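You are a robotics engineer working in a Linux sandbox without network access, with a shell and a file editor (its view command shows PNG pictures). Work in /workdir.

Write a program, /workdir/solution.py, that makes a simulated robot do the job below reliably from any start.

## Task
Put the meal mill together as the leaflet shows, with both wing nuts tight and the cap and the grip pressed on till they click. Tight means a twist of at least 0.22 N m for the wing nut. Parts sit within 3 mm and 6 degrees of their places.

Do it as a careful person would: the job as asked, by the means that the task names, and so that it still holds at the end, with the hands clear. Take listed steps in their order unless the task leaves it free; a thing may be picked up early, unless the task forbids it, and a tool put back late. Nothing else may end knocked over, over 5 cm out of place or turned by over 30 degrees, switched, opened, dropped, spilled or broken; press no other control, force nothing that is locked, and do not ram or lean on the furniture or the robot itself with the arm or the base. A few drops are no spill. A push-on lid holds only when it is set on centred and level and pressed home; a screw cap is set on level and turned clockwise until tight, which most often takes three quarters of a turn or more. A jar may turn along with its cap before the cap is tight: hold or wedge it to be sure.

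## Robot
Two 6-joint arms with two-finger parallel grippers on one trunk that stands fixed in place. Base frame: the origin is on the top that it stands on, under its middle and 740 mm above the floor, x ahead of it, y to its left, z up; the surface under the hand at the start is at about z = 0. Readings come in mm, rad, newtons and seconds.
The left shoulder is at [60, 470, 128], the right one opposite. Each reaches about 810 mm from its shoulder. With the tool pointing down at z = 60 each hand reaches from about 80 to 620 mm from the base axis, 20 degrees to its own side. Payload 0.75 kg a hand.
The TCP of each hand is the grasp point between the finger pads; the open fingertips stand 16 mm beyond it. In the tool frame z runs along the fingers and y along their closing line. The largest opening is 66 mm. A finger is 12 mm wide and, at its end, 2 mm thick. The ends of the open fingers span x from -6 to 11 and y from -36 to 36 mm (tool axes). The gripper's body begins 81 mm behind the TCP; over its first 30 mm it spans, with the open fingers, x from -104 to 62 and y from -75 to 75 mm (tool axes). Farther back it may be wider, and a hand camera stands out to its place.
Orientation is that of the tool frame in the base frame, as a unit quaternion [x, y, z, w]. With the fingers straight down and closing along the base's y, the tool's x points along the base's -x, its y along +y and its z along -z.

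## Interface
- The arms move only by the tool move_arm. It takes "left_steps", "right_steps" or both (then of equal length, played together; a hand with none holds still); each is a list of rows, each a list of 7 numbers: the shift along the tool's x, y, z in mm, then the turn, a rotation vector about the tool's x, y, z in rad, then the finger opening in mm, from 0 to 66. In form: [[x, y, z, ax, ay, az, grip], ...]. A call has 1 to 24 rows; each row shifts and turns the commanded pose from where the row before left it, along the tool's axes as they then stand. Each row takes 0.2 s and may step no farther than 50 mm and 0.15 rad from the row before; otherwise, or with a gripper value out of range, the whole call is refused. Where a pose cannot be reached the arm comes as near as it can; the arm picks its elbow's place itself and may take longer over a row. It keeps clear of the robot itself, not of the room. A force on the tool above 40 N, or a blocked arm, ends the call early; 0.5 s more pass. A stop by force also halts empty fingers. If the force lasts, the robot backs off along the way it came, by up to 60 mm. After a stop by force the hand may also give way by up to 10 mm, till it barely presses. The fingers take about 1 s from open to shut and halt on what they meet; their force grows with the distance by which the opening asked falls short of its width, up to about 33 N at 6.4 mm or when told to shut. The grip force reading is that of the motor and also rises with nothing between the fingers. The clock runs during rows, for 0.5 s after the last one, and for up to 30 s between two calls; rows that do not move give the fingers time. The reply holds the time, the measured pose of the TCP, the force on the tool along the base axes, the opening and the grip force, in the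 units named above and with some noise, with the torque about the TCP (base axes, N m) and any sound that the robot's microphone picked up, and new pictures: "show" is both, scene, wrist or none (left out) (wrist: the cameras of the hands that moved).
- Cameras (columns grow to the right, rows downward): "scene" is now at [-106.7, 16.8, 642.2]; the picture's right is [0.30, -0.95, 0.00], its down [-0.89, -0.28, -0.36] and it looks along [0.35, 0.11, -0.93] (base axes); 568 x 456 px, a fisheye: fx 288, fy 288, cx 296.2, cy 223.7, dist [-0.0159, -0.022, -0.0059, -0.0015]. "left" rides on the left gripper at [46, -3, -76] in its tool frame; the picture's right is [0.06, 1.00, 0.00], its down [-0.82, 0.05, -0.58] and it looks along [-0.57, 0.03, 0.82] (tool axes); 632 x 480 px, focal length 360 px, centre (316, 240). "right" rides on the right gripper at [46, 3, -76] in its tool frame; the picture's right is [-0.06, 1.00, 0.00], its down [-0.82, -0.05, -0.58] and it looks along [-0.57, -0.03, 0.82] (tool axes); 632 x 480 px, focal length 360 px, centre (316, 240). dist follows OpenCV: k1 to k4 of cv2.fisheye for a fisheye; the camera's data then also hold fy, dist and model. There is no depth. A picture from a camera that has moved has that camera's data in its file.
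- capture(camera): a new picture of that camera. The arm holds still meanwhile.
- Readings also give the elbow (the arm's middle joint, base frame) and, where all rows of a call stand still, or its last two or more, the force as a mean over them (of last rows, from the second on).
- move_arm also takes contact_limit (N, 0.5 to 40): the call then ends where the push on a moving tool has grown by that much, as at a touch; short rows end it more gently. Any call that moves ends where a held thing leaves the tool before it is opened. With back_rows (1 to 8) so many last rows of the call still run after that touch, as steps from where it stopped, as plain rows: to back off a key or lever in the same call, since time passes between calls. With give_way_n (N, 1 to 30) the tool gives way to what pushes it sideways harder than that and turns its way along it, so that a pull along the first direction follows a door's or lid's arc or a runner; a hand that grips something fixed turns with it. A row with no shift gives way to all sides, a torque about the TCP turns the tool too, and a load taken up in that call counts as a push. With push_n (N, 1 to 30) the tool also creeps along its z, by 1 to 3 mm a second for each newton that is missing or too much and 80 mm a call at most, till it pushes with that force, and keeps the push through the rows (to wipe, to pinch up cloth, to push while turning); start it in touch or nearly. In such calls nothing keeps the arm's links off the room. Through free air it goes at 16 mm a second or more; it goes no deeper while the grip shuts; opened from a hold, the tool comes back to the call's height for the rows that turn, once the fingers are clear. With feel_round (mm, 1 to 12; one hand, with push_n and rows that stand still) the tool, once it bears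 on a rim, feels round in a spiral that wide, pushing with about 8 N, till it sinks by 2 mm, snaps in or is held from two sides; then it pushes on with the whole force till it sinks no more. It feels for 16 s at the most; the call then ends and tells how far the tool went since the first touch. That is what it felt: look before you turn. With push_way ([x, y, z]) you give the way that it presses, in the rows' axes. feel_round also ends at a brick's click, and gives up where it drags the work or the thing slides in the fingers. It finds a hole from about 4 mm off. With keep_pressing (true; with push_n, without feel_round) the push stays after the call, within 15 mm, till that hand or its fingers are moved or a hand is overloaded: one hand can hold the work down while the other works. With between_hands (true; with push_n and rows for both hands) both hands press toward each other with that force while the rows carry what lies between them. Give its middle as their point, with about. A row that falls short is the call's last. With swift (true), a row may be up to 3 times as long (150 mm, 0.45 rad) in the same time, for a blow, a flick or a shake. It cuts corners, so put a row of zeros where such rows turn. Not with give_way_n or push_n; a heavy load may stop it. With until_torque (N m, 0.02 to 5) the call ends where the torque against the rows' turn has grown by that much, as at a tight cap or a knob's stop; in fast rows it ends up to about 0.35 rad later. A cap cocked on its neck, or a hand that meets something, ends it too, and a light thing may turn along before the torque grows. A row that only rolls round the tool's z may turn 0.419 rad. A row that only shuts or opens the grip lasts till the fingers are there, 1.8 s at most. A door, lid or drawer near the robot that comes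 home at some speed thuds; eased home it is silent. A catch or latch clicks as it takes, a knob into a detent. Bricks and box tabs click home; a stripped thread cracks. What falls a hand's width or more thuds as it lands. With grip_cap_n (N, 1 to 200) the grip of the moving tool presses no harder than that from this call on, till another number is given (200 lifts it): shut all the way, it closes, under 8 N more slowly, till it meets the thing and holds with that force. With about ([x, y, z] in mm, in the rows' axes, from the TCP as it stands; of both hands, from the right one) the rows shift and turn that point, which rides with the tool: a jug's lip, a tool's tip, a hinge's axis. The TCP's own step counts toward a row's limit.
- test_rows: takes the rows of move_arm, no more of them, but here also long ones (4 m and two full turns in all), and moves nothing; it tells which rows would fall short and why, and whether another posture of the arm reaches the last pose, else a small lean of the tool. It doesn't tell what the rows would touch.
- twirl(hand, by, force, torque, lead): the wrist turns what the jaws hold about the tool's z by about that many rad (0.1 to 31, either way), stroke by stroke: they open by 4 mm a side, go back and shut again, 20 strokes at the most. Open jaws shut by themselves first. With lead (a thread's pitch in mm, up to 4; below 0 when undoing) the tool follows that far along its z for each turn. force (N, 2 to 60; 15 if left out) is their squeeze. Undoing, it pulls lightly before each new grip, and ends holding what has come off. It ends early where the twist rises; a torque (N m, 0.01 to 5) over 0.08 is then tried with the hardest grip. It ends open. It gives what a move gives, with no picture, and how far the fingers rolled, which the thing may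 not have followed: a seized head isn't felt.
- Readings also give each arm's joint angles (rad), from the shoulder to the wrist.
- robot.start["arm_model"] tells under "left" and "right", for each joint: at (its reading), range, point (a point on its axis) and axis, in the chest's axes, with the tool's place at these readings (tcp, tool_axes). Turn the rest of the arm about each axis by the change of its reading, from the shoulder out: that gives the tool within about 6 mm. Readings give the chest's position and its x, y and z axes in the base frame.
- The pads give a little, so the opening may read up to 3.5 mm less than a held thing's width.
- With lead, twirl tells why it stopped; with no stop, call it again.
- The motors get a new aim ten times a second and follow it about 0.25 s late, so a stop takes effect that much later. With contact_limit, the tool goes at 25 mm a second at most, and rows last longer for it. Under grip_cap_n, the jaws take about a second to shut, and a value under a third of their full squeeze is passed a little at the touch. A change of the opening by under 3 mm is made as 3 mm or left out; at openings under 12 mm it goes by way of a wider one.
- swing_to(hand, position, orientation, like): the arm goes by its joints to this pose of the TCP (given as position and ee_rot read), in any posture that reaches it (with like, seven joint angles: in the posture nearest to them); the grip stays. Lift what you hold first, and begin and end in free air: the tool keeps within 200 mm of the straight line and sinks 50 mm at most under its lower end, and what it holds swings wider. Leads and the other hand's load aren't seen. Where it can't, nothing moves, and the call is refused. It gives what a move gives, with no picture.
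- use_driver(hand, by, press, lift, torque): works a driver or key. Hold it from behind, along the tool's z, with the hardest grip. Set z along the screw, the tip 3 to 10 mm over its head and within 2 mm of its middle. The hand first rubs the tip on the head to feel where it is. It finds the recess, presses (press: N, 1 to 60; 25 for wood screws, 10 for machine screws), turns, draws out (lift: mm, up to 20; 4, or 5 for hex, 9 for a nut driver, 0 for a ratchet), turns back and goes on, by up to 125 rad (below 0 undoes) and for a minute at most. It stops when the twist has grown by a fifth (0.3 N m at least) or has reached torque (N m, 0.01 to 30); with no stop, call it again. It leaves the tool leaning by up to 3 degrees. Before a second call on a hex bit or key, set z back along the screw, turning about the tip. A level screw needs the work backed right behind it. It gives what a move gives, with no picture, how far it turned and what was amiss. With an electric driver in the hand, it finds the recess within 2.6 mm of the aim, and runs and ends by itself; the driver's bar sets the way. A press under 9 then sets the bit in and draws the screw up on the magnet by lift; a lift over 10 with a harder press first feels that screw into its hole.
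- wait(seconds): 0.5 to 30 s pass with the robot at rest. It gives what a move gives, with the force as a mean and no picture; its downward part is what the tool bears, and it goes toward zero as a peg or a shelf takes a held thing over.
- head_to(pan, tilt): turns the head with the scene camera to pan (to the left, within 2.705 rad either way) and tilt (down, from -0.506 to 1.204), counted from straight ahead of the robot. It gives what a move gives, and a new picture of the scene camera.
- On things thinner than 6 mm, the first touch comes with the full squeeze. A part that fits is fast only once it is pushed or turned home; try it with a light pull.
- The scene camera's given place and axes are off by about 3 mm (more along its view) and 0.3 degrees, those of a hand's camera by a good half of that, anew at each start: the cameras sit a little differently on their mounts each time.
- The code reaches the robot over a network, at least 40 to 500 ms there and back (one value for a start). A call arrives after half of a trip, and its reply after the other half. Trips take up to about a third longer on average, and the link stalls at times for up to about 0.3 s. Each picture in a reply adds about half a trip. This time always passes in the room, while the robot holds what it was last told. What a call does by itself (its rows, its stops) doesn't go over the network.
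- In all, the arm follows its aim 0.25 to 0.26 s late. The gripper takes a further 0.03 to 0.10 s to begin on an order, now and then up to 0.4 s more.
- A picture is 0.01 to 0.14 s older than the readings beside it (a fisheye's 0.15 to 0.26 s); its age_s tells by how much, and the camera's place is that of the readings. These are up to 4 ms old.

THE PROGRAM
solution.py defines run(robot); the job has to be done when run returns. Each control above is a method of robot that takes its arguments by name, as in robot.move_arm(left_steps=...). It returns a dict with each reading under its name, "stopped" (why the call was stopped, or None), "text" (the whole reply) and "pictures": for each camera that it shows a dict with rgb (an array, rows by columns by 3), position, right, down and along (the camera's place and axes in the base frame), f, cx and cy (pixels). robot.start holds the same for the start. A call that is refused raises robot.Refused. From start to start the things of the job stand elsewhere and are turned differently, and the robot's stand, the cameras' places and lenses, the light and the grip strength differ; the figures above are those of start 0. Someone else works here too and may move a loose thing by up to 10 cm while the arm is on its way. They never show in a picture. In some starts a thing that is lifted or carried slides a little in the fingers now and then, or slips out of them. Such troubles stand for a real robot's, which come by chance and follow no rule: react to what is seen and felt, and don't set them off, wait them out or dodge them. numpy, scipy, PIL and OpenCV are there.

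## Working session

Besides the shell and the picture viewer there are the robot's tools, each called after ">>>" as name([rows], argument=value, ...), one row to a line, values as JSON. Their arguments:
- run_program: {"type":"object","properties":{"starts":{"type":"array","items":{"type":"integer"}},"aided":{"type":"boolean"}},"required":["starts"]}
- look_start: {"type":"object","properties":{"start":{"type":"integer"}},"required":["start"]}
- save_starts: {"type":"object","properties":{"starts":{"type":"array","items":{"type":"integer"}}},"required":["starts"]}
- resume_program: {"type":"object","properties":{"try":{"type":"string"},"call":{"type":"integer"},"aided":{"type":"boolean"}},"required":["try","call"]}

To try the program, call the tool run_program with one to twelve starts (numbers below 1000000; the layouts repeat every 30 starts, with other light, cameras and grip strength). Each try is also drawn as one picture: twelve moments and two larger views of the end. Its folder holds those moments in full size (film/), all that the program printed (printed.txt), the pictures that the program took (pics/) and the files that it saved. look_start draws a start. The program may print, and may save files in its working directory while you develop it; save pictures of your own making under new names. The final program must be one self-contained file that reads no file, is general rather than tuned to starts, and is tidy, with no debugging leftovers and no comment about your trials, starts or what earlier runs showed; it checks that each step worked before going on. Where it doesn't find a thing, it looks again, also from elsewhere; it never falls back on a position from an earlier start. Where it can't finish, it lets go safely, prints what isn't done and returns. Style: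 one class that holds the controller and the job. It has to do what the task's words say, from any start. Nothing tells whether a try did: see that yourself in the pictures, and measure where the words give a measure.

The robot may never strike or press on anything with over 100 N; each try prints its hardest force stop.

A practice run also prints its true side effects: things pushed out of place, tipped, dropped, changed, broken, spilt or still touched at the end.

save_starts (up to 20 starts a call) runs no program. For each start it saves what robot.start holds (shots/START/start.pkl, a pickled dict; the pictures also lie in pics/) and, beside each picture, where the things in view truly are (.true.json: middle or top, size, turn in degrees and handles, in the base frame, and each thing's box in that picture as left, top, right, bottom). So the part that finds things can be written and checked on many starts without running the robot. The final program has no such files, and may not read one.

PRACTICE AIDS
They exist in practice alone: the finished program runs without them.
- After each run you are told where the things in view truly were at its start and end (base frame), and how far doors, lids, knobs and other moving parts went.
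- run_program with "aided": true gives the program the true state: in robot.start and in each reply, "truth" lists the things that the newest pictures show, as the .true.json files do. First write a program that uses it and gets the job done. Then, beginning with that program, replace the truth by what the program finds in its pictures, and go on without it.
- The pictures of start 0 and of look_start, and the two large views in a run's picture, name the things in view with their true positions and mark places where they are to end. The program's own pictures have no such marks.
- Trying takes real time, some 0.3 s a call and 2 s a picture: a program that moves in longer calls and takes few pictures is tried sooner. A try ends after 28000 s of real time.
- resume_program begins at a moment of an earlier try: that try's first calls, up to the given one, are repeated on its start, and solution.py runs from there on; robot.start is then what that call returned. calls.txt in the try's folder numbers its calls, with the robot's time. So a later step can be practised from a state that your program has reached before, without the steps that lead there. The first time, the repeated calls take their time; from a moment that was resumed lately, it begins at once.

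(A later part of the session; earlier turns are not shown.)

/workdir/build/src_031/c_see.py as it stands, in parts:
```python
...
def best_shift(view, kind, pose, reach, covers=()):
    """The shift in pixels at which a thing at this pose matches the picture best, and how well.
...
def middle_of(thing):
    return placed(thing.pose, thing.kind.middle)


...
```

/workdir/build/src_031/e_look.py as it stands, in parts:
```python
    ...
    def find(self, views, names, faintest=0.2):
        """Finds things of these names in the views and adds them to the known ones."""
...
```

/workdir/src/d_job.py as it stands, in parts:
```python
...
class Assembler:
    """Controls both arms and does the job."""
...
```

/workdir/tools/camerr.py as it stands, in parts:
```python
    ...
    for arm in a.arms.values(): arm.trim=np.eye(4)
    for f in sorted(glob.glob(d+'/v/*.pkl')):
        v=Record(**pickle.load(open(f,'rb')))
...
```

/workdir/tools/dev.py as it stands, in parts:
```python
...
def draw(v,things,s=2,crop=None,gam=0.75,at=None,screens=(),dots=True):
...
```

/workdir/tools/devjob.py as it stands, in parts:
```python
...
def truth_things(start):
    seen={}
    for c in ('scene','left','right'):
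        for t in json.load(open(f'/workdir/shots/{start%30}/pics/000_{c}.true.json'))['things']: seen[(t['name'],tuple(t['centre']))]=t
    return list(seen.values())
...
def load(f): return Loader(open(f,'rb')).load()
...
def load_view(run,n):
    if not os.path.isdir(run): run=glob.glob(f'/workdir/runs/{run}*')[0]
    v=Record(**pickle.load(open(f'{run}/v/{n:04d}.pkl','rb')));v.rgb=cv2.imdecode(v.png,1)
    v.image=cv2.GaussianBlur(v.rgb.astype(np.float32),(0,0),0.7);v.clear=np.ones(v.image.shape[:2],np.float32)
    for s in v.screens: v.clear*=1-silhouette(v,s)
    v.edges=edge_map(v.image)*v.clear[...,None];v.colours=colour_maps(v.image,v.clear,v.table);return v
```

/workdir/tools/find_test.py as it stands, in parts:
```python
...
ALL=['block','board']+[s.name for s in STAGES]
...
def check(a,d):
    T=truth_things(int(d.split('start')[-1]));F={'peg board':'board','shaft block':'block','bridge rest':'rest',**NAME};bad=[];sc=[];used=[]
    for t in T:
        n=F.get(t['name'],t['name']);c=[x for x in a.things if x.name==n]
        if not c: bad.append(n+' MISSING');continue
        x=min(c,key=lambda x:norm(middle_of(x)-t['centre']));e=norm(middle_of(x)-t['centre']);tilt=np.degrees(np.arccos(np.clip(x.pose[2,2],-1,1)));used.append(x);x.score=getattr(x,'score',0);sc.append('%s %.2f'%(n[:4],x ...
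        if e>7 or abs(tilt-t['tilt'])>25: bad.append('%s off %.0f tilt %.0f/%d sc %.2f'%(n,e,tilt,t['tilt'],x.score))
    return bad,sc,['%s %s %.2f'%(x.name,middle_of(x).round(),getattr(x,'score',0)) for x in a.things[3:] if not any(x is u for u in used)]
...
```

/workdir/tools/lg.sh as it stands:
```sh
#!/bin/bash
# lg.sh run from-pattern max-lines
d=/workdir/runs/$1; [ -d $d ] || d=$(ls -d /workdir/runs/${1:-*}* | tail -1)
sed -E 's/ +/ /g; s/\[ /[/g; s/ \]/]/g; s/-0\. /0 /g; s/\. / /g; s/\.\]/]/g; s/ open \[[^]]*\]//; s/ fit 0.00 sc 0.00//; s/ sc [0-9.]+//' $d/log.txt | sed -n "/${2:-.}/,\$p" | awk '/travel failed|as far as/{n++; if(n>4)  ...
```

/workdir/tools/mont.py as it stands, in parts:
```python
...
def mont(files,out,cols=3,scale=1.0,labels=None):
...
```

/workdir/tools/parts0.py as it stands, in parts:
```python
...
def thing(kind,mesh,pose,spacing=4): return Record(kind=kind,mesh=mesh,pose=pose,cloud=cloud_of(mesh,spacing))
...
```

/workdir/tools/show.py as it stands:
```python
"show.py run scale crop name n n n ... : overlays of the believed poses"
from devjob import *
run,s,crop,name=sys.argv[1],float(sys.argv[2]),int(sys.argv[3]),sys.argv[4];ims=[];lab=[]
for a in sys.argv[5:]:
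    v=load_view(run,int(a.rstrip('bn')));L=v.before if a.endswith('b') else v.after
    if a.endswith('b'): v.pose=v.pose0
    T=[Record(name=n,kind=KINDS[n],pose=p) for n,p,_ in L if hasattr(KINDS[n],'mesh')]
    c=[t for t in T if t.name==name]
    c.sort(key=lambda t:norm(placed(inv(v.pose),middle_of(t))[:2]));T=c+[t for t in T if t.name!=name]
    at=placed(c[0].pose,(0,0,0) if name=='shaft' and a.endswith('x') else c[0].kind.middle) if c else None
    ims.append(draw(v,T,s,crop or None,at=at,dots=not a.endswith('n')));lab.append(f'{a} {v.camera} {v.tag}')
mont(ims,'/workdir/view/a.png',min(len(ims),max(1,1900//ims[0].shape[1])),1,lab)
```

```bash
cd /workdir && for r in runs/031*; do echo -n "$(basename $r) "; grep -h "CHECKPOINT" $r/log.txt | awk '{printf "%s:%d ", p,$4-l; l=$4; p=$2}'; echo; done; W=150 tools/lg.sh 031_start0 "STAGE 6" 400 | grep -v -E "pre-grasp| grasp" | head -75
```

```text
031_start0 :77 found:0 0:38 1:40 2:87 3:105 4:29 5:76 6:196 7:135 8:50 9:69 10:705 11:332 12:47 13:99 
031_start13 :72 found:21 0:37 1:39 2:98 3:87 4:37 5:44 6:40 7:66 8:44 9:47 10:196 11:607 12:41 13:68 
031_start19 :71 found:23 0:38 1:39 2:164 3:50 4:40 5:46 6:102 7:35 8:41 9:91 10:527 11:322 
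031_start24 :79 found:50 0:39 1:48 2:1135 3:112 4:33 5:51 6:97 7:110 
031_start6 :79 found:20 0:90 1:114 
031_start8 :71 found:21 0:38 1:35 2:68 3:57 4:34 5:53 6:220 7:72 8:45 9:87 10:361 11:311 
STAGE 6 spacer
 458 inspect spacer d=[-0.9 0.4 -0] r=[0 0 2] fit 0.69 [456, 458]
 plan spacer left pitch -12 final True moves 1 drop 0 to [0 0 0] 0.4s
 466 in hand d=[0.1 0.2 -0.8] r=[0.1 -0.1 0.1] fit 0.67 [466]
 views [(95, 67), (43, 9), (118, 8)] shaft lean [-0.2 -0.1] yaw 80 trim [1.6 -0.2 1.5]
 477 sighted d=[0.4 -0.6 1.2] r=[1.1 0.5 0.1] fit 0.63 [471, 474, 477]
 482 settled 1.09 d=[0.3 1 0.5] r=[-0.2 -0.2 0.1] fit 0.63 
 490 hold moved 5.5 d=[0.5 8.3 -1.5] r=[22.5 -1.4 0.6] fit 0.63 [490]
 490 gate 43/0 short 0.6 d=[0.1 7 -42.9] r=[22 -2 0.7] fit 0.63 
 views [(93, 68), (43, 8), (118, 8)] shaft lean [0 -0.1] yaw 82 trim [0.1 0.6 -0.9]
 498 sighted d=[-2.5 7.8 5.8] r=[21.6 -2.2 0.7] fit 0.32 [492, 495, 498]
 501 settled 0.52 d=[0.4 -0.1 1.9] r=[0.1 -0.3 -0.1] fit 0.32 
 views [(177, 87), (118, 8), (43, 8)] shaft lean [-0.2 -0] yaw 84 trim [0.4 0.4 -0.6]
 507 sighted d=[-0.9 -1 0.1] r=[-0.3 0.1 -0.7] fit 0.41 [502, 504, 507]
 511 settled 0.45 d=[-0.4 0.3 2.1] r=[0.3 0.3 -0.3] fit 0.41 
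 views [(164, 87), (43, 8), (118, 8)] shaft lean [-0.2 -0] yaw 84 trim [0 -0.1 -0.5]
 517 sighted d=[-0.6 0.3 0.4] r=[0.8 0 -0.3] fit 0.38 [512, 514, 517]
 521 settled 0.55 d=[0.2 -0.6 1] r=[-0.1 0 -0.1] fit 0.38 
 525 hold moved 0.3 d=[-0.1 -0.4 -0.2] r=[-1.1 0.2 -0] fit 0.69 [525]
 525 gate 43/0 short 40.6 d=[0.7 -2.9 -2.9] r=[-0.8 -0.4 -0.2] fit 0.69 
 529 hold moved 0.4 d=[-0.1 -0.5 -0.2] r=[-1.4 0.1 0] fit 0.67 [529]
 529 gate 43/1 short 40.7 d=[0.1 -1.6 -2.8] r=[-0.8 -0.5 0.1] fit 0.67 
 views [(-178, 87), (118, 8), (43, 7)] shaft lean [-0.2 -0] yaw 84 trim [-1.1 0.6 0.5]
 536 sighted d=[-0.5 -0.9 2.3] r=[-1.2 -0.1 -0.1] fit 0.38 [531, 533, 536]
 537 settled 0.44 d=[0 -0.3 3.7] r=[0.2 -0.4 -0.1] fit 0.38 
 views [(155, 87), (43, 8), (118, 8)] shaft lean [-0.2 0] yaw 84 trim [0.4 -0.4 -0.8]
 543 sighted d=[0.2 -1.8 3.3] r=[-1.6 -0.8 -0.3] fit 0.30 [538, 540, 543]
 546 settled 0.53 d=[0.1 0.4 2.6] r=[-0.1 0.1 -0.1] fit 0.30 
 views [(141, 86), (118, 8), (43, 8)] shaft lean [-0.2 -0] yaw 83 trim [0.7 -0.5 0.5]
 552 sighted d=[-0.9 0.9 2.2] r=[2.6 0.7 -0.3] fit 0.36 [547, 549, 552]
 554 settled 0.48 d=[-0.4 -0.2 1] r=[-0.3 -0.3 -0.3] fit 0.36 
 558 hold moved 0.4 d=[0.1 -0.4 0.3] r=[-1.4 -0.1 -0] fit 0.67 [558]
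 558 gate 43/0 short 39.6 d=[0.2 -2.3 -3.9] r=[-0.7 -0.1 -0.1] fit 0.67 
 561 hold moved 0.4 d=[0 0.1 0.4] r=[0.1 0 0] fit 0.65 [561]
 561 gate 43/1 short 39.5 d=[0.4 -1.1 -4] r=[-0.4 -0.1 0.2] fit 0.65 
 views [(180, 87), (43, 8), (118, 8)] shaft lean [-0.2 -0] yaw 84 trim [-0.6 0.6 1.1]
 568 sighted d=[-1 0.1 3.5] r=[-0.8 0.4 0.3] fit 0.33 [563, 565, 568]
 569 settled 0.28 d=[0.2 0 3.5] r=[0 0.1 0.1] fit 0.33 
 views [(166, 87), (43, 8), (118, 8)] shaft lean [-0.2 0] yaw 83 trim [0.4 -0.7 -0.9]
 576 sighted d=[0.6 0.3 2.5] r=[0.6 -0.7 -0.3] fit 0.31 [570, 573, 576]
 577 settled 0.55 d=[-0.1 0 1.9] r=[0.1 0 0] fit 0.31 
 views [(172, 86), (118, 8), (43, 8)] shaft lean [-0.1 -0.1] yaw 84 trim [0.1 -0.7 -0.1]
 583 sighted d=[-1.9 -0.1 -2.3] r=[1.2 0.5 0.1] fit 0.35 [578, 580, 583]
 588 settled 0.99 d=[0.5 0.8 -0.9] r=[0 0.1 -0] fit 0.35 
 592 hold moved 0.1 d=[0.1 0 0] r=[-0.1 -0.2 -0.1] fit 0.66 [592]
 592 gate 43/0 short 39.9 d=[-0.3 -2.4 -3.6] r=[-0.7 -0.2 -0.1] fit 0.66 
 596 hold moved 0.2 d=[0 0.1 0.1] r=[0.1 0.2 0.2] fit 0.68 [596]
 596 gate 43/1 short 39.8 d=[-0.4 -2.2 -3.7] r=[-0.7 -0.3 -0.1] fit 0.68 
 TRUE mill shaft [340 -30 150] y-99 t0 ; spacer [338 44 242] y-23 t0
 PUT AWAY
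 604 set down d=[-0.4 -1.8 -0.9] r=[-0.4 -0.3 -0.1] fit 0.65 [602]
 [606 move_arm] None left hand out of reach, approached as far as the arm can: row 1 (row 1: the arm would meet the other arm; short by 6.0 mm and 0.0
 613 inspect spacer d=[1.8 7.9 -0] r=[0 0 91.5] fit 0.70 [611, 613]
 plan spacer left pitch 12 final True moves 1 drop 0 to [0 0 0] 0.3s
 622 in hand d=[-0.3 -0.5 -0.5] r=[-1.3 0.6 0.1] fit 0.89 [622]
 views [(-88, 45), (58, 8), (119, 8)] shaft lean [-0.1 -0.2] yaw 83 trim [-0.3 -0.7 2.1]
 632 sighted d=[-0.1 0.1 2] r=[0.4 0.3 -0.3] fit 0.67 [627, 629, 632]
 634 settled 0.20 d=[0.1 0 -0.3] r=[0.2 -0.1 -0.2] fit 0.67 
 642 hold moved 0.1 d=[0.1 0 -0] r=[0.2 -0.4 -0.2] fit 0.67 [642]
 642 gate 43/0 short -0.3 d=[-0.5 -0.6 -43.8] r=[0.1 -0.3 -0.2] fit 0.67 
 views [(-88, 44), (28, 8)] shaft lean [0 -0] yaw 85 trim [1 -0.8 3.5]
 648 let go d=[-0.1 -0.2 -1.6] r=[-0.5 -0.3 1.2] fit 0.68 [645, 648]
 TRUE mill shaft [340 -30 150] y-99 t0 ; spacer [340 44 175] y-179 t0
CHECKPOINT 7 call 648 real 2038 (robot 1801) clock 1617
STAGE 7 spacer
 654 inspect spacer d=[0 1.4 -0.1] r=[0 0 0.1] fit 0.71 [652, 654]
 plan spacer left pitch -43 final True moves 1 drop 0 to [0 0 0] 0.9s
 662 in hand d=[-0.1 -0.5 -0.2] r=[0.2 0.2 0] fit 0.77 [662]
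 views [(-42, 82), (104, 8), (148, 18)] shaft lean [-0.1 -0.1] yaw 83 trim [-1.9 1 0.7]
 672 sighted d=[-0.9 -1.6 -0.7] r=[0.4 -0.4 0.4] fit 0.64 [668, 670, 672]
 674 settled 0.40 d=[-0.1 -0.3 -0.8] r=[-0.1 -0.1 -0.1] fit 0.64 
 682 hold moved 5.8 d=[7.6 -4.5 -1.3] r=[-12.2 -20.3 0] fit 0.70 [682]
 682 gate 43/0 short 1.3 d=[6.7 -5.7 -42.2] r=[-12.4 -20.3 -0.2] fit 0.70 
 views [(-49, 81), (148, 18), (88, 8)] shaft lean [-0.1 -0] yaw 82 trim [-1.5 -0.6 -0.2]
 688 sighted d=[-0.9 0.3 9.9] r=[-1.1 0.3 1.7] fit 0.73 [684, 686, 688]
```

```bash
cd /workdir && export OMP_NUM_THREADS=1 OPENBLAS_NUM_THREADS=1 && python tools/show.py 031_start0 4 150 spacer 471 474 477 512 514 517
```

```text
(no output)
```

View /workdir/view/a.png

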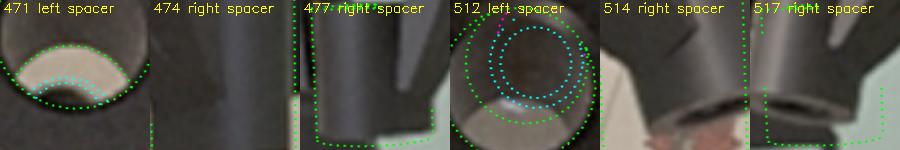

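```bash
cd /workdir && export OMP_NUM_THREADS=1 OPENBLAS_NUM_THREADS=1 && python tools/show.py 031_start0 3 560 spacer 471 474 477 512 514 517
```

```text
(no output)
```

View /workdir/view/a.png

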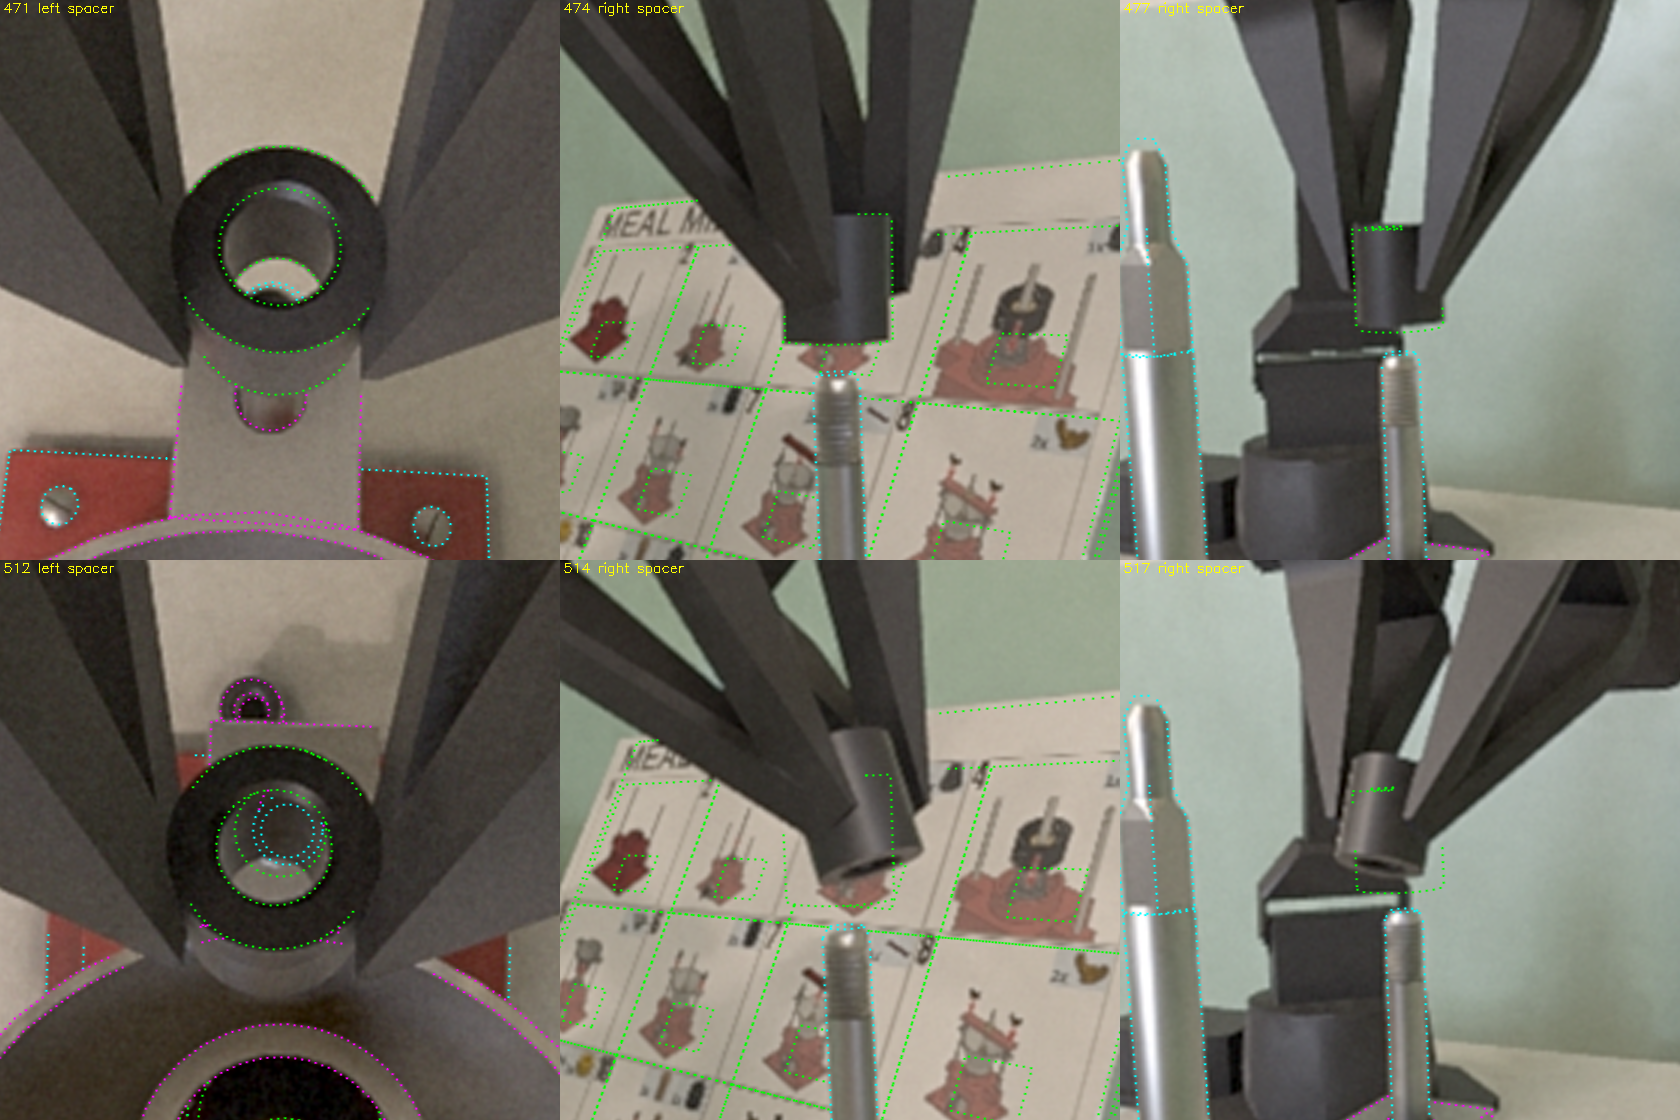

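```bash
cd /workdir && export OMP_NUM_THREADS=1 OPENBLAS_NUM_THREADS=1 && python tools/show.py 031_start0 3 460 spacer 490b 490 682b 682; grep -h "hold moved" runs/031*/log.txt runs/029*/log.txt | awk '{print $4}' | sort -n | awk '{a[int($1)]++} END {for(k in a) print k,a[k]}' | sort -n | tr '\n' ';'; echo; for r in runs/031* runs/029*; do awk -v r=$r '/^STAGE/{s=$3" "$4} /hold moved/{ if ($4>2.2) print r,s,$0}' $r/log.txt; done | sed -E 's/ +/ /g; s/runs.//; s/ sc .*//' | cut -c1-130
```

```text
0 380;1 35;2 14;3 5;4 6;5 4;7 4;8 1;9 1;11 1;
031_start0 hopper 410 hold moved 2.5 d=[ 2.2 -0.6 0.2] r=[ 0.8 -3.4 0.4] fit 0.56
031_start0 hopper 414 hold moved 4.0 d=[ 2.1 -0.4 0.2] r=[ 1. -3.2 -4.3] fit 0.61
031_start0 spacer 490 hold moved 5.5 d=[ 0.5 8.3 -1.5] r=[22.5 -1.4 0.6] fit 0.63
031_start0 spacer 682 hold moved 5.8 d=[ 7.6 -4.5 -1.3] r=[-12.2 -20.3 0. ] fit 0.70
031_start24 cone burr 769 hold moved 2.3 d=[-0.1 0.1 -2.1] r=[-1.4 -2.5 -0.1] fit 0.82
031_start24 cone burr 772 hold moved 2.3 d=[-0. 0.1 -2.1] r=[-1.5 -2.5 -0.1] fit 0.83
031_start24 cone burr 1169 hold moved 9.9 d=[ 8.6 -5.6 -5.8] r=[-10.9 -10. -0.5] fit 0.42
031_start8 spacer 663 hold moved 7.3 d=[ 1. -3.2 -6.7] r=[-15. -1.3 0.1] fit 0.72
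031_start8 bridge 711 hold moved 2.3 d=[-0.1 -0.3 -0.3] r=[2.7 0.2 0. ] fit 0.92
029_start0 spacer 1173 hold moved 4.2 d=[ 0.6 -0.6 4.1] r=[-6. -2.3 -0.4] fit 0.52
029_start0 spacer 1214 hold moved 4.1 d=[ 0.2 1.6 -1.7] r=[-11.1 -0.5 -0. ] fit 0.62
029_start0 spacer 1355 hold moved 2.4 d=[ 0.2 -0.7 2.2] r=[ 0.7 1.1 -0. ] fit 0.54
029_start0 spacer 1386 hold moved 2.4 d=[-0.1 -0.2 2.3] r=[ 0.8 1.3 -0.1] fit 0.48
029_start1 worm 414 hold moved 7.6 d=[10.3 -0.5 5. ] r=[ -1.9 -16.3 -0.1] fit 0.35
029_start1 worm 425 hold moved 3.5 d=[-4.4 0.2 -1.2] r=[ 1. 15.8 0. ] fit 0.37
029_start1 worm 462 hold moved 5.1 d=[ 4.6 2.6 -0. ] r=[ 1.2 -0.2 -0.1] fit 0.52
029_start1 worm 471 hold moved 4.8 d=[ 4.2 -2.5 0.6] r=[-0.9 -0.2 0.1] fit 0.54
029_start1 hopper 566 hold moved 3.9 d=[ 1. -3. 3.3] r=[-3.5 -2. 0.6] fit 0.55
029_start1 bush 762 hold moved 5.9 d=[0.3 6.2 4.8] r=[13.2 0.1 0.1] fit 0.66
029_start1 bush 840 hold moved 11.0 d=[ 1.7 -12.6 -0.1] r=[-8.3 -0.8 0.8] fit 0.42
029_start1 bush 873 hold moved 3.0 d=[-0.3 1.8 1.7] r=[-2.6 -0.5 -0.4] fit 0.53
029_start1 bush 916 hold moved 3.3 d=[ 0. -2.5 0.9] r=[ 3.2 0.6 -0.1] fit 0.53
029_start13 hopper 403 hold moved 4.5 d=[0.8 1.3 0.3] r=[ 1.2 -0.9 5.5] fit 0.71
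029_start13 hopper 407 hold moved 8.8 d=[8.4 3.4 2.5] r=[ 6.8 -6.8 5. ] fit 0.37
029_start13 hopper 411 hold moved 7.5 d=[ 1.9 8.3 -1.2] r=[ 1.8 -1.6 -1.2] fit 0.61
029_start2 worm 404 hold moved 2.4 d=[-1. -0.9 -2.1] r=[-0.7 0. 0.2] fit 0.23
029_start2 worm 414 hold moved 7.5 d=[-8.3 1.3 2.3] r=[-6.8 33.8 -2.5] fit 0.36
029_start4 hopper 395 hold moved 2.6 d=[ 0.5 -0.3 -0.6] r=[-0.1 -0.1 3.1] fit 0.50
029_start7 spacer 450 hold moved 3.8 d=[3.4 0. 3.3] r=[ 0.1 -9.1 0.1] fit 0.65
029_start7 spacer 454 hold moved 4.1 d=[-4. 0.4 -3. ] r=[ 1. 9.4 -0.6] fit 0.57
```

View /workdir/view/a.png

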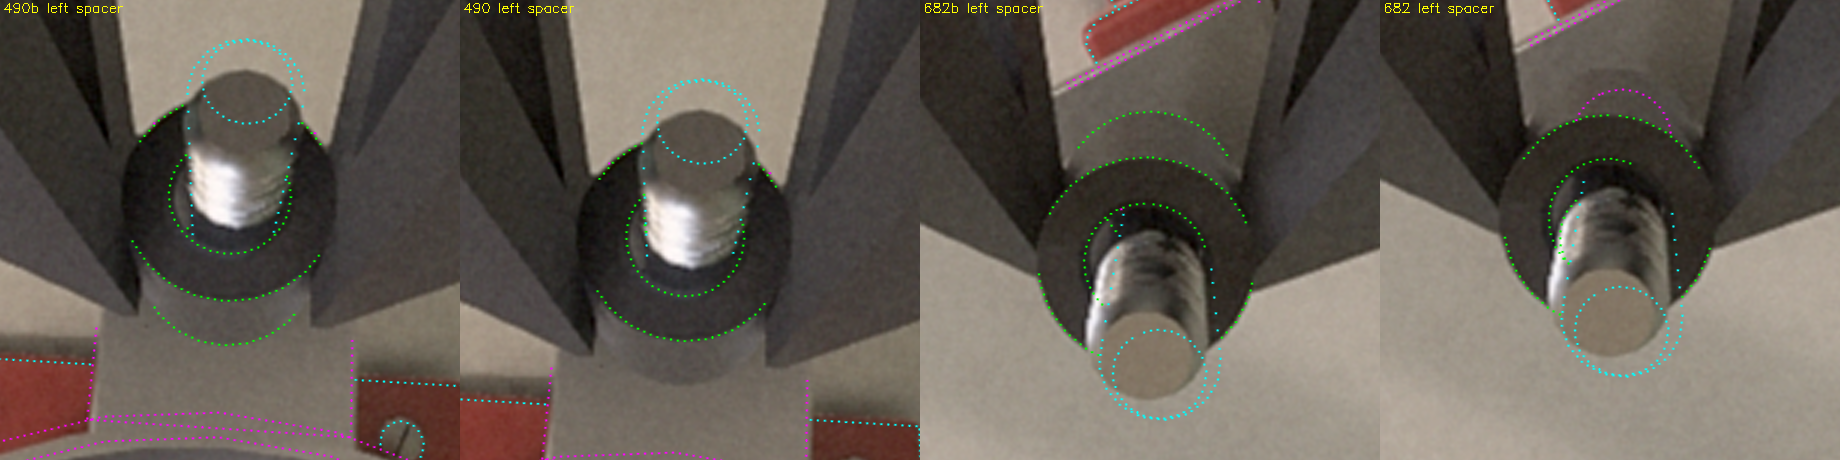

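```bash
cd /workdir && export OMP_NUM_THREADS=1 OPENBLAS_NUM_THREADS=1 && python - <<'EOF'
import sys;sys.path[:0]=['/workdir/tools']
from devjob import *
for s in (24,27):
    print(s,[(t['name'],np.round(t['centre']).tolist(),t['yaw'],t['tilt']) for t in truth_things(s) if t['name'] in('spacer','peg board','hopper','shaft block','meal mill','mill body')])
ims=[load_view('031_start24',n).rgb for n in (1750,1753)]
cv2.imwrite('view/a.png',np.hstack(ims)[...,::-1])
EOF
tail -25 runs/031_start24/log.txt | cut -c1-200 | head -8; ls runs/031_start24/; cat tools/find_test.py | head -40
```

```text
24 [('hopper', [399.0, 227.0, 33.0], -89.0, 0), ('spacer', [282.0, 227.0, 8.0], -165.0, 90), ('spacer', [152.0, 286.0, 10.0], 36.0, 0)]
27 [('hopper', [401.0, 223.0, 33.0], -88.0, 0), ('spacer', [208.0, 373.0, 8.0], -97.0, 90), ('spacer', [191.0, 129.0, 10.0], -100.0, 0)]
  1628 settled 0.28           d=[ 0.1 -0.2 -0.3] r=[ 0.1 -0.3 -0.1] fit 0.62 sc 0.60 open [16.8, 66.1] 
  1632    hold moved 0.1      d=[ 0.  -0.   0.1] r=[-0.1 -0.  -0.3] fit 0.62 sc 0.60 open [16.8, 66.1] [1632]
  1632 gate 43/0 short 40.7   d=[-1.6 -0.5 -2.8] r=[-0.6 -0.2 -0.3] fit 0.62 sc 0.60 open [16.8, 66.1] 
  1639    hold moved 0.2      d=[0.2 0.1 0.2] r=[ 0.3 -0.4 -0.2] fit 0.58 sc 0.60 open [16.8, 66.1] [1639]
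  1639 gate 43/1 short 1.3    d=[  0.   -0.2 -42.2] r=[-0.3  0.1 -0.1] fit 0.58 sc 0.60 open [16.8, 66.1] 
      views [(-173, 67), (118, 18)] shaft lean [-0.1 -0. ] yaw 66 trim [0.4 0.  0. ]
  1644 let go                 d=[-0.2  0.2 -0.9] r=[-0.3  0.9 -0.6] fit 0.74 sc 0.60 open [26.9, 66.1] [1642, 1644]
      TRUE mill shaft [340 -30 150] y69 t0 ; spacer [340  44 175] y-142 t0
calls.pkl
calls.txt
ck_0.pkl
ck_1.pkl
ck_2.pkl
ck_3.pkl
ck_4.pkl
ck_5.pkl
ck_6.pkl
ck_7.pkl
ck_end.pkl
ck_found.pkl
film
film.png
log.txt
pics
printed.txt
solution.py
v
from devjob import *
ALL=['block','board']+[s.name for s in STAGES]
def setup(d):
    a=Assembler.__new__(Assembler);vars(a).update(load(d+'/ck_0.pkl')['state'])
    V=[load_view(d,n) for n in a.views_n]
    for v,p in zip(V,a.view_poses): v.pose=p
    a.things=[t for t in a.things if t.name in('mill','leaflet','tin')];a.misses=[];return a,V
def check(a,d):
    T=truth_things(int(d.split('start')[-1]));F={'peg board':'board','shaft block':'block','bridge rest':'rest',**NAME};bad=[];sc=[];used=[]
    for t in T:
        n=F.get(t['name'],t['name']);c=[x for x in a.things if x.name==n]
        if not c: bad.append(n+' MISSING');continue
        x=min(c,key=lambda x:norm(middle_of(x)-t['centre']));e=norm(middle_of(x)-t['centre']);tilt=np.degrees(np.arccos(np.clip(x.pose[2,2],-1,1)));used.append(x);x.score=getattr(x,'score',0);sc.append('%s %.2f'%(n[:4],x.score))
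        if e>7 or abs(tilt-t['tilt'])>25: bad.append('%s off %.0f tilt %.0f/%d sc %.2f'%(n,e,tilt,t['tilt'],x.score))
    return bad,sc,['%s %s %.2f'%(x.name,middle_of(x).round(),getattr(x,'score',0)) for x in a.things[3:] if not any(x is u for u in used)]
if __name__=='__main__':
    for d in [d for p in sys.argv[1:] for d in sorted(glob.glob('/workdir/runs/%s*'%p))]:
        a,V=setup(d);t=time.time();a.find(V,ALL);bad,sc,ex=check(a,d);print(d[-11:],'%.0fs'%(time.time()-t),'BAD',bad,'EXTRA',ex)
        if os.environ.get('V'): print('   ',' '.join(s for s in sc if float(s[-4:])<0.45))
```

View /workdir/view/a.png

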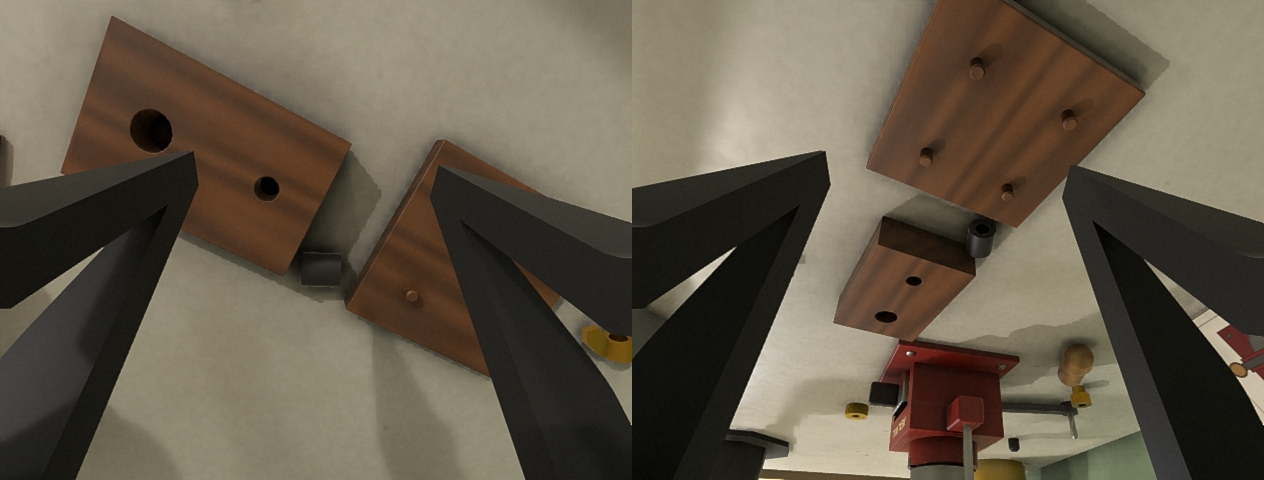

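```bash
cd /workdir && export OMP_NUM_THREADS=1 OPENBLAS_NUM_THREADS=1 && cat > /tmp/t3.py <<'EOF'
import sys;sys.path[:0]=['/workdir/tools']
from find_test import *
d='/workdir/runs/031_start24'
a=Assembler.__new__(Assembler);vars(a).update(load(d+'/ck_found.pkl')['state'])
V=[load_view(d,n) for n in a.views_n]
for v,p in zip(V,a.view_poses): v.pose=p
a.things=[t for t in a.things if t.name in('mill','leaflet','tin')];a.misses=[]
old=a.weigh
def weigh(views,name,middle):
    l=old(views,name,middle)
    if name=='spacer': print(middle.round(),round(l.score,2),middle_of(l.thing).round(),[v.n for v in l.views])
    return l
a.weigh=weigh
a.find(V,ALL)
print(check(a,d)[0])
l=weigh(V,'spacer',np.array([282,227,8.]))
ims=[draw(v,[l.thing],5,400,at=middle_of(l.thing)) for v in l.views]
f=[t for t in a.things if t.name=='spacer'][-1]
l2=weigh(V,'spacer',middle_of(f))
ims+=[draw(v,[l2.thing],5,400,at=middle_of(l2.thing)) for v in l2.views]
mont(ims,'/workdir/view/a.png',4,1,['']*8)
for l in(l,l2): print([round(float(best_shift(v,l.thing.kind,l.thing.pose,3)[1]),2) for v in l.views])
EOF
python /tmp/t3.py
```

```text
[ 551. -266.   10.] 0.66 [ 549. -267.   10.] [71, 69, 64, 25]
[155. 289.  10.] 0.8 [155. 287.  10.] [61, 58, 37, 42]
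[431. -86.  10.] 0.33 [428. -89.  10.] [27, 42, 35, 20]
[533. -62.  10.] 0.33 [530. -63.   9.] [37, 27, 25, 39]
[287. 232.  10.] 0.26 [282. 232.  10.] [12, 58, 46, 14]
[476. -74.  10.] 0.38 [485. -71.   9.] [27, 42, 25, 35]
[164. -41.  10.] 0.26 [162. -39.   9.] [18, 33, 14, 49]
[ 464. -443.   10.] 0.18 [ 466. -453.    9.] [64, 67, 16]
[287. 232.  10.] 0.27 [282. 232.  10.] [12, 58, 46, 14]
[407. 235.  10.] 0.21 [417. 230.   9.] [25, 56, 37, 12]
[ 377. -281.   10.] 0.24 [ 372. -280.    9.] [64, 69, 71, 27]
[ 647. -407.   10.] 0.12 [ 640. -416.    9.] [71, 69]
[ 428. -320.   10.] 0.26 [ 428. -314.    9.] [69, 64, 71, 46]
[ 371. -305.   10.] 0.31 [ 365. -311.    9.] [64, 69, 71, 67]
['spacer off 140 tilt 0/90 sc 0.80']
[282. 227.   8.] 0.27 [284. 227.  10.] [12, 58, 46, 14]
[ 365. -311.    9.] 0.1 [ 355. -319.    9.] [64, 69, 71, 67]
[0.23, 0.19, 0.29, 0.39]
[0.18, 0.09, 0.06, 0.06]
```

View /workdir/view/a.png

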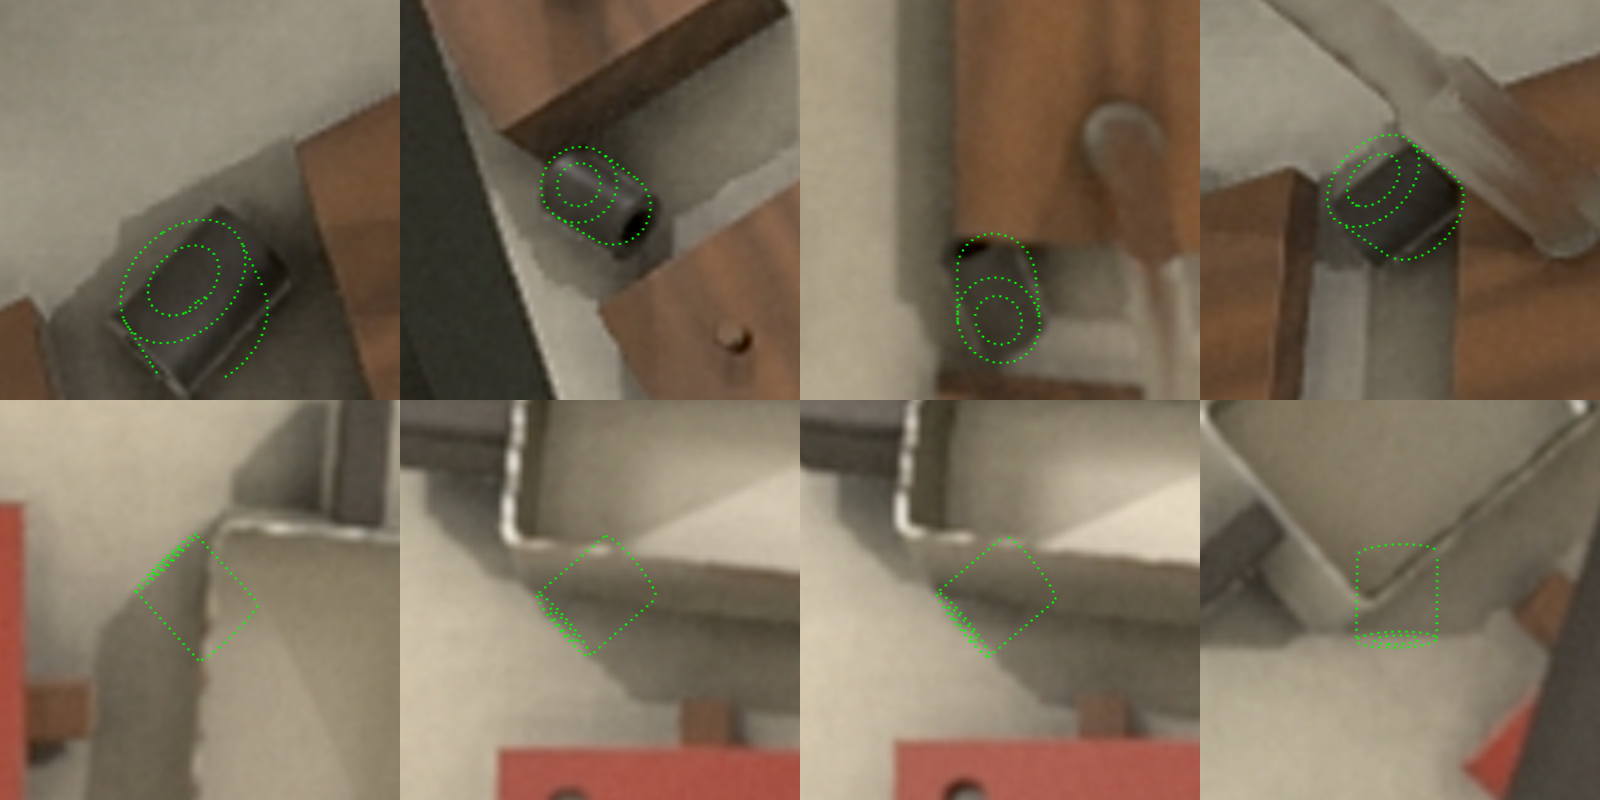

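```bash
cd /workdir && export OMP_NUM_THREADS=1 OPENBLAS_NUM_THREADS=1 && cat > tools/hist.py <<'EOF'
"hist.py run name : when the true pose of a thing changed"
import sys,glob,pickle,numpy as np
sys.path[:0]=['/workdir/tools']
import devjob
for d in sorted(glob.glob('/workdir/runs/%s*'%sys.argv[1])):
    last=None;out=[]
    for f in sorted(glob.glob(d+'/v/*.pkl')):
        v=pickle.load(open(f,'rb'));T=v.get('truth')
        if isinstance(T,dict): T=T['things']
        for t in T or []:
            if t['name']==sys.argv[2]:
                c=(*np.round(t['centre']).astype(int).tolist(),int(t['yaw']),int(t['tilt']))
                if last is None or np.abs(np.subtract(c,last)).max()>float(sys.argv[3]): out.append('%d%s:%s'%(v['n'],v['tag'][:4],c));last=c
    print(d[-11:],' '.join(out[-int(sys.argv[4]) if len(sys.argv)>4 else 0:]).replace(', ',','))
EOF
python tools/hist.py 031 "meal pan" 0.5 4; python tools/hist.py 029 "meal pan" 0.5 3
```

```text
/031_start0 89pan:(179,-168,51,-11,0) 94pan:(222,-30,26,-90,1) 112pan:(322,-30,28,-90,1) 115pan:(321,-31,25,-89,0)
031_start13 108pan:(220,-139,46,151,2) 113pan:(220,69,26,-90,1) 127pan:(322,72,26,-90,1) 130pan:(322,72,25,-90,0)
031_start19 108pan:(217,-222,51,180,0) 112pan:(224,-130,27,-90,1) 129pan:(322,-129,27,-90,1) 132pan:(322,-128,25,-90,0)
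031_start24 148pan:(220,-30,26,-90,1) 165pan:(322,-28,28,-90,1) 168pan:(321,-28,25,-90,0) 239cone:(313,-32,25,-89,0)
/031_start6 164pan:(87,-181,50,120,1) 169pan:(173,-82,25,-90,0) 186pan:(272,-79,28,-90,1) 189pan:(271,-80,25,-89,0)
/031_start8 107pan:(183,-188,49,169,0) 112pan:(219,-129,27,-90,1) 127pan:(322,-128,26,-90,1) 130pan:(321,-128,25,-90,0)
/029_start0 206pan:(317,-29,25,-90,0) 214pan:(317,-29,25,-91,0) 223pan:(318,-29,25,-90,0)
/029_start1 202pan:(229,68,27,-90,1) 211pan:(242,68,27,-90,1) 223pan:(322,68,25,-90,0)
029_start13 137pan:(225,70,27,-90,1) 143pan:(243,70,27,-90,1) 155pan:(321,70,25,-90,0)
/029_start2 214pan:(225,-30,28,-90,1) 221pan:(243,-30,29,-90,1) 233pan:(322,-30,25,-89,0)
/029_start4 127pan:(241,-31,28,-90,0) 138pan:(317,-30,25,-90,0) 146pan:(317,-29,25,-90,0)
/029_start7 133pan:(225,-29,26,-90,1) 142pan:(242,-29,27,-91,2) 154pan:(321,-29,25,-90,0)
```

```bash
cd /workdir && export OMP_NUM_THREADS=1 OPENBLAS_NUM_THREADS=1 && cat tools/calls.py; W=190 tools/lg.sh 031_start13 "STAGE 10" 400 | grep -v -E "settled|pre-grasp| grasp|views|hold moved" | head -60 | cut -c1-170
```

```text
"calls.py run first last hand"
from devjob import *
run,a,b,h=sys.argv[1],int(sys.argv[2]),int(sys.argv[3]),sys.argv[4]
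np.set_printoptions(suppress=True,linewidth=200)
for c in pickle.load(open(f'/workdir/runs/{run}/calls.pkl','rb')):
    r=c['reply']
    if a<=c['n']<=b and h+'_steps' in c['args']:
        P=reading_pose(r,h);q=backward(h,P)
        print(c['n'],len(c['args'][h+'_steps']),'p',P[:3,3].round(1),'aim-p',(c['aim'][h]-P)[:3,3].round(1),'F',np.round(r[h+'_wrist_force']),'q',q.round(2),'lag',(c['lag'][h]*1e3).round().astype(int),'o',r[h+'_opening'],(r['stopped'] or '')[:0]+('STOP' if r['stopped'] else '')+('FAR' if 'as far as' in r['text'] else ''))
STAGE 10 wing nut
 637 inspect wing nut d=[1.5 0.2 -0.2] r=[0 0 -0.3] fit 0.76 [635, 637]
 plan wing nut left pitch 47 final True moves 1 drop 0 to [0 0 0] 0.2s
 645 in hand d=[-0.2 1 -12.7] r=[-18.8 -4.2 0] fit 0.79 [645]
 656 sighted d=[-1.3 1.4 7.6] r=[0.7 0 0.2] fit 0.79 [650, 653, 656]
 662 gate 5/0 short 0.2 d=[0.4 0.4 -5.3] r=[0.3 0 -0.1] fit 0.88 
 668 let go d=[-0.5 0.4 -2.1] r=[0.1 0.2 -0] fit 0.84 [665, 668]
 TRUE mill shaft [340 70 150] y91 t0 ; wing nut [340 144 213] y90 t0
 674 over lean 0 miss 0.2 d=[-0.2 0 -0.3] r=[-0.2 -0.1 0.1] [671]
 675 wings d=[-0.2 -0.2 0.2] r=[-0.1 0 0.2] fit 0.83 [675]
 681 stroke -2.34..2.70 twist 0.12 [] d=[0 0 -0] r=[0 0 0] fit 0.86 
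 TRUE wing nut [340 144 212] y-153 t0
 684 wings d=[-1.6 0.9 0.2] r=[0.2 0 4.5] fit 0.86 [684]
 690 stroke -1.24..2.69 twist 0.14 [] d=[0 0 0] r=[0 0 -0] fit 0.86 
 TRUE wing nut [340 144 211] y28 t0
 693 wings d=[-1.7 0.8 0.2] r=[0.2 0.1 4.7] fit 0.88 [693]
 699 stroke -1.26..2.70 twist 0.11 [] d=[0 0 -0] r=[0 0 -0] fit 0.86 
 TRUE wing nut [340 144 211] y-152 t0
 702 wings d=[-1.6 0.4 0.1] r=[0.3 0 5.2] fit 0.89 [702]
 708 stroke -1.27..2.70 twist 0.12 [] d=[0 0 0] r=[0 0 0] fit 0.86 
 TRUE wing nut [340 144 210] y28 t0
 711 wings d=[-1.9 0.9 0.2] r=[0.2 0.1 5] fit 0.87 [711]
 717 stroke -1.26..2.69 twist 0.11 [] d=[0 0 -0] r=[0 0 0] fit 0.86 
 TRUE wing nut [340 144 210] y-151 t0
 720 wings d=[-1.9 0.8 0.1] r=[0.3 0.1 5.2] fit 0.90 [720]
 726 stroke -1.27..2.70 twist 0.12 [] d=[0 0 -0] r=[0 0 -0] fit 0.86 
 TRUE wing nut [340 144 209] y29 t0
 729 wings d=[-1.7 0.9 0.1] r=[0.2 0.1 5.8] fit 0.89 [729]
 735 stroke -1.27..2.69 twist 0.14 [] d=[0 0 0] r=[0 0 0] fit 0.86 
 TRUE wing nut [340 144 208] y-149 t0
 738 wings d=[-1.7 0.6 0.1] r=[0.2 0 7.5] fit 0.89 [738]
 744 stroke -1.31..2.70 twist 0.11 [] d=[0 0 0] r=[0 0 -0] fit 0.86 
 TRUE wing nut [340 144 208] y31 t0
 747 wings d=[-1.8 0.7 0.4] r=[0.1 0 7.9] fit 0.88 [747]
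 753 stroke -1.31..2.69 twist 0.14 [] d=[0 0 -0] r=[0 0 -0] fit 0.86 
 TRUE wing nut [340 144 207] y-147 t0
 756 wings d=[-1.6 0.7 0.6] r=[0.3 0 9.6] fit 0.88 [756]
 762 stroke -1.35..2.69 twist 0.17 [] d=[0 0 -0] r=[0 0 -0] fit 0.86 
 TRUE wing nut [340 144 206] y32 t0
 765 wings d=[-1.3 0.8 0] r=[0.3 0 8.5] fit 0.85 [765]
 771 stroke -1.33..2.69 twist 0.13 [] d=[0 0 -0] r=[0 0 0] fit 0.86 
 TRUE wing nut [340 144 206] y-146 t0
 774 wings d=[-1.5 0.9 -0.3] r=[0.2 -0.1 10.5] fit 0.85 [774]
 780 stroke -1.36..2.69 twist 0.14 [] d=[0 0 -0] r=[0 0 0] fit 0.86 
 TRUE wing nut [340 144 205] y34 t0
 783 wings d=[-1.4 0.8 -0.6] r=[0.4 0 10] fit 0.82 [783]
 789 stroke -1.36..2.69 twist 0.22 [] d=[0 0 -0] r=[0 0 -0] fit 0.86 
 TRUE wing nut [340 144 205] y-145 t0
 792 wings d=[-1.3 0.7 -0.6] r=[0.3 0 10.9] fit 0.81 [792]
 [796 move_arm] stopped in row 18 (left hand): the torque grew by the amount asked; the commanded pose is now the measured one 
 [821 move_arm] stopped in row 19 (left hand): the torque grew by the amount asked; the commanded pose is now the measured one 
 823 stroke -1.37..1.50 twist 0.51 [0.02 0.2 0.18 0.25 0.23 0.21 0.2 0.24 0.22 0.22 0.23 0.2 0.21 0.21 0.19 0.2 0.16 0.18 0.19 0.17 0.16 0.18 0.2 0.17 0.17 0.51] d=[0 0 0
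 TRUE wing nut [340 144 204] y106 t0
 828 nut -1.5 over its bottom d=[0 0 -0] r=[0 0 0] fit 0.76 [828]
 TRUE wing nut [340 144 204] y106 t0
 tight True
CHECKPOINT 11 call 828 real 2303 (robot 2055) clock 1891
STAGE 11 wing nut
 834 inspect wing nut d=[-1.9 0.3 -0.5] r=[0 0 -0.1] fit 0.86 [831, 834]
 plan wing nut left pitch -24 final True moves 1 drop 0 to [0 0 0] 0.2s
```

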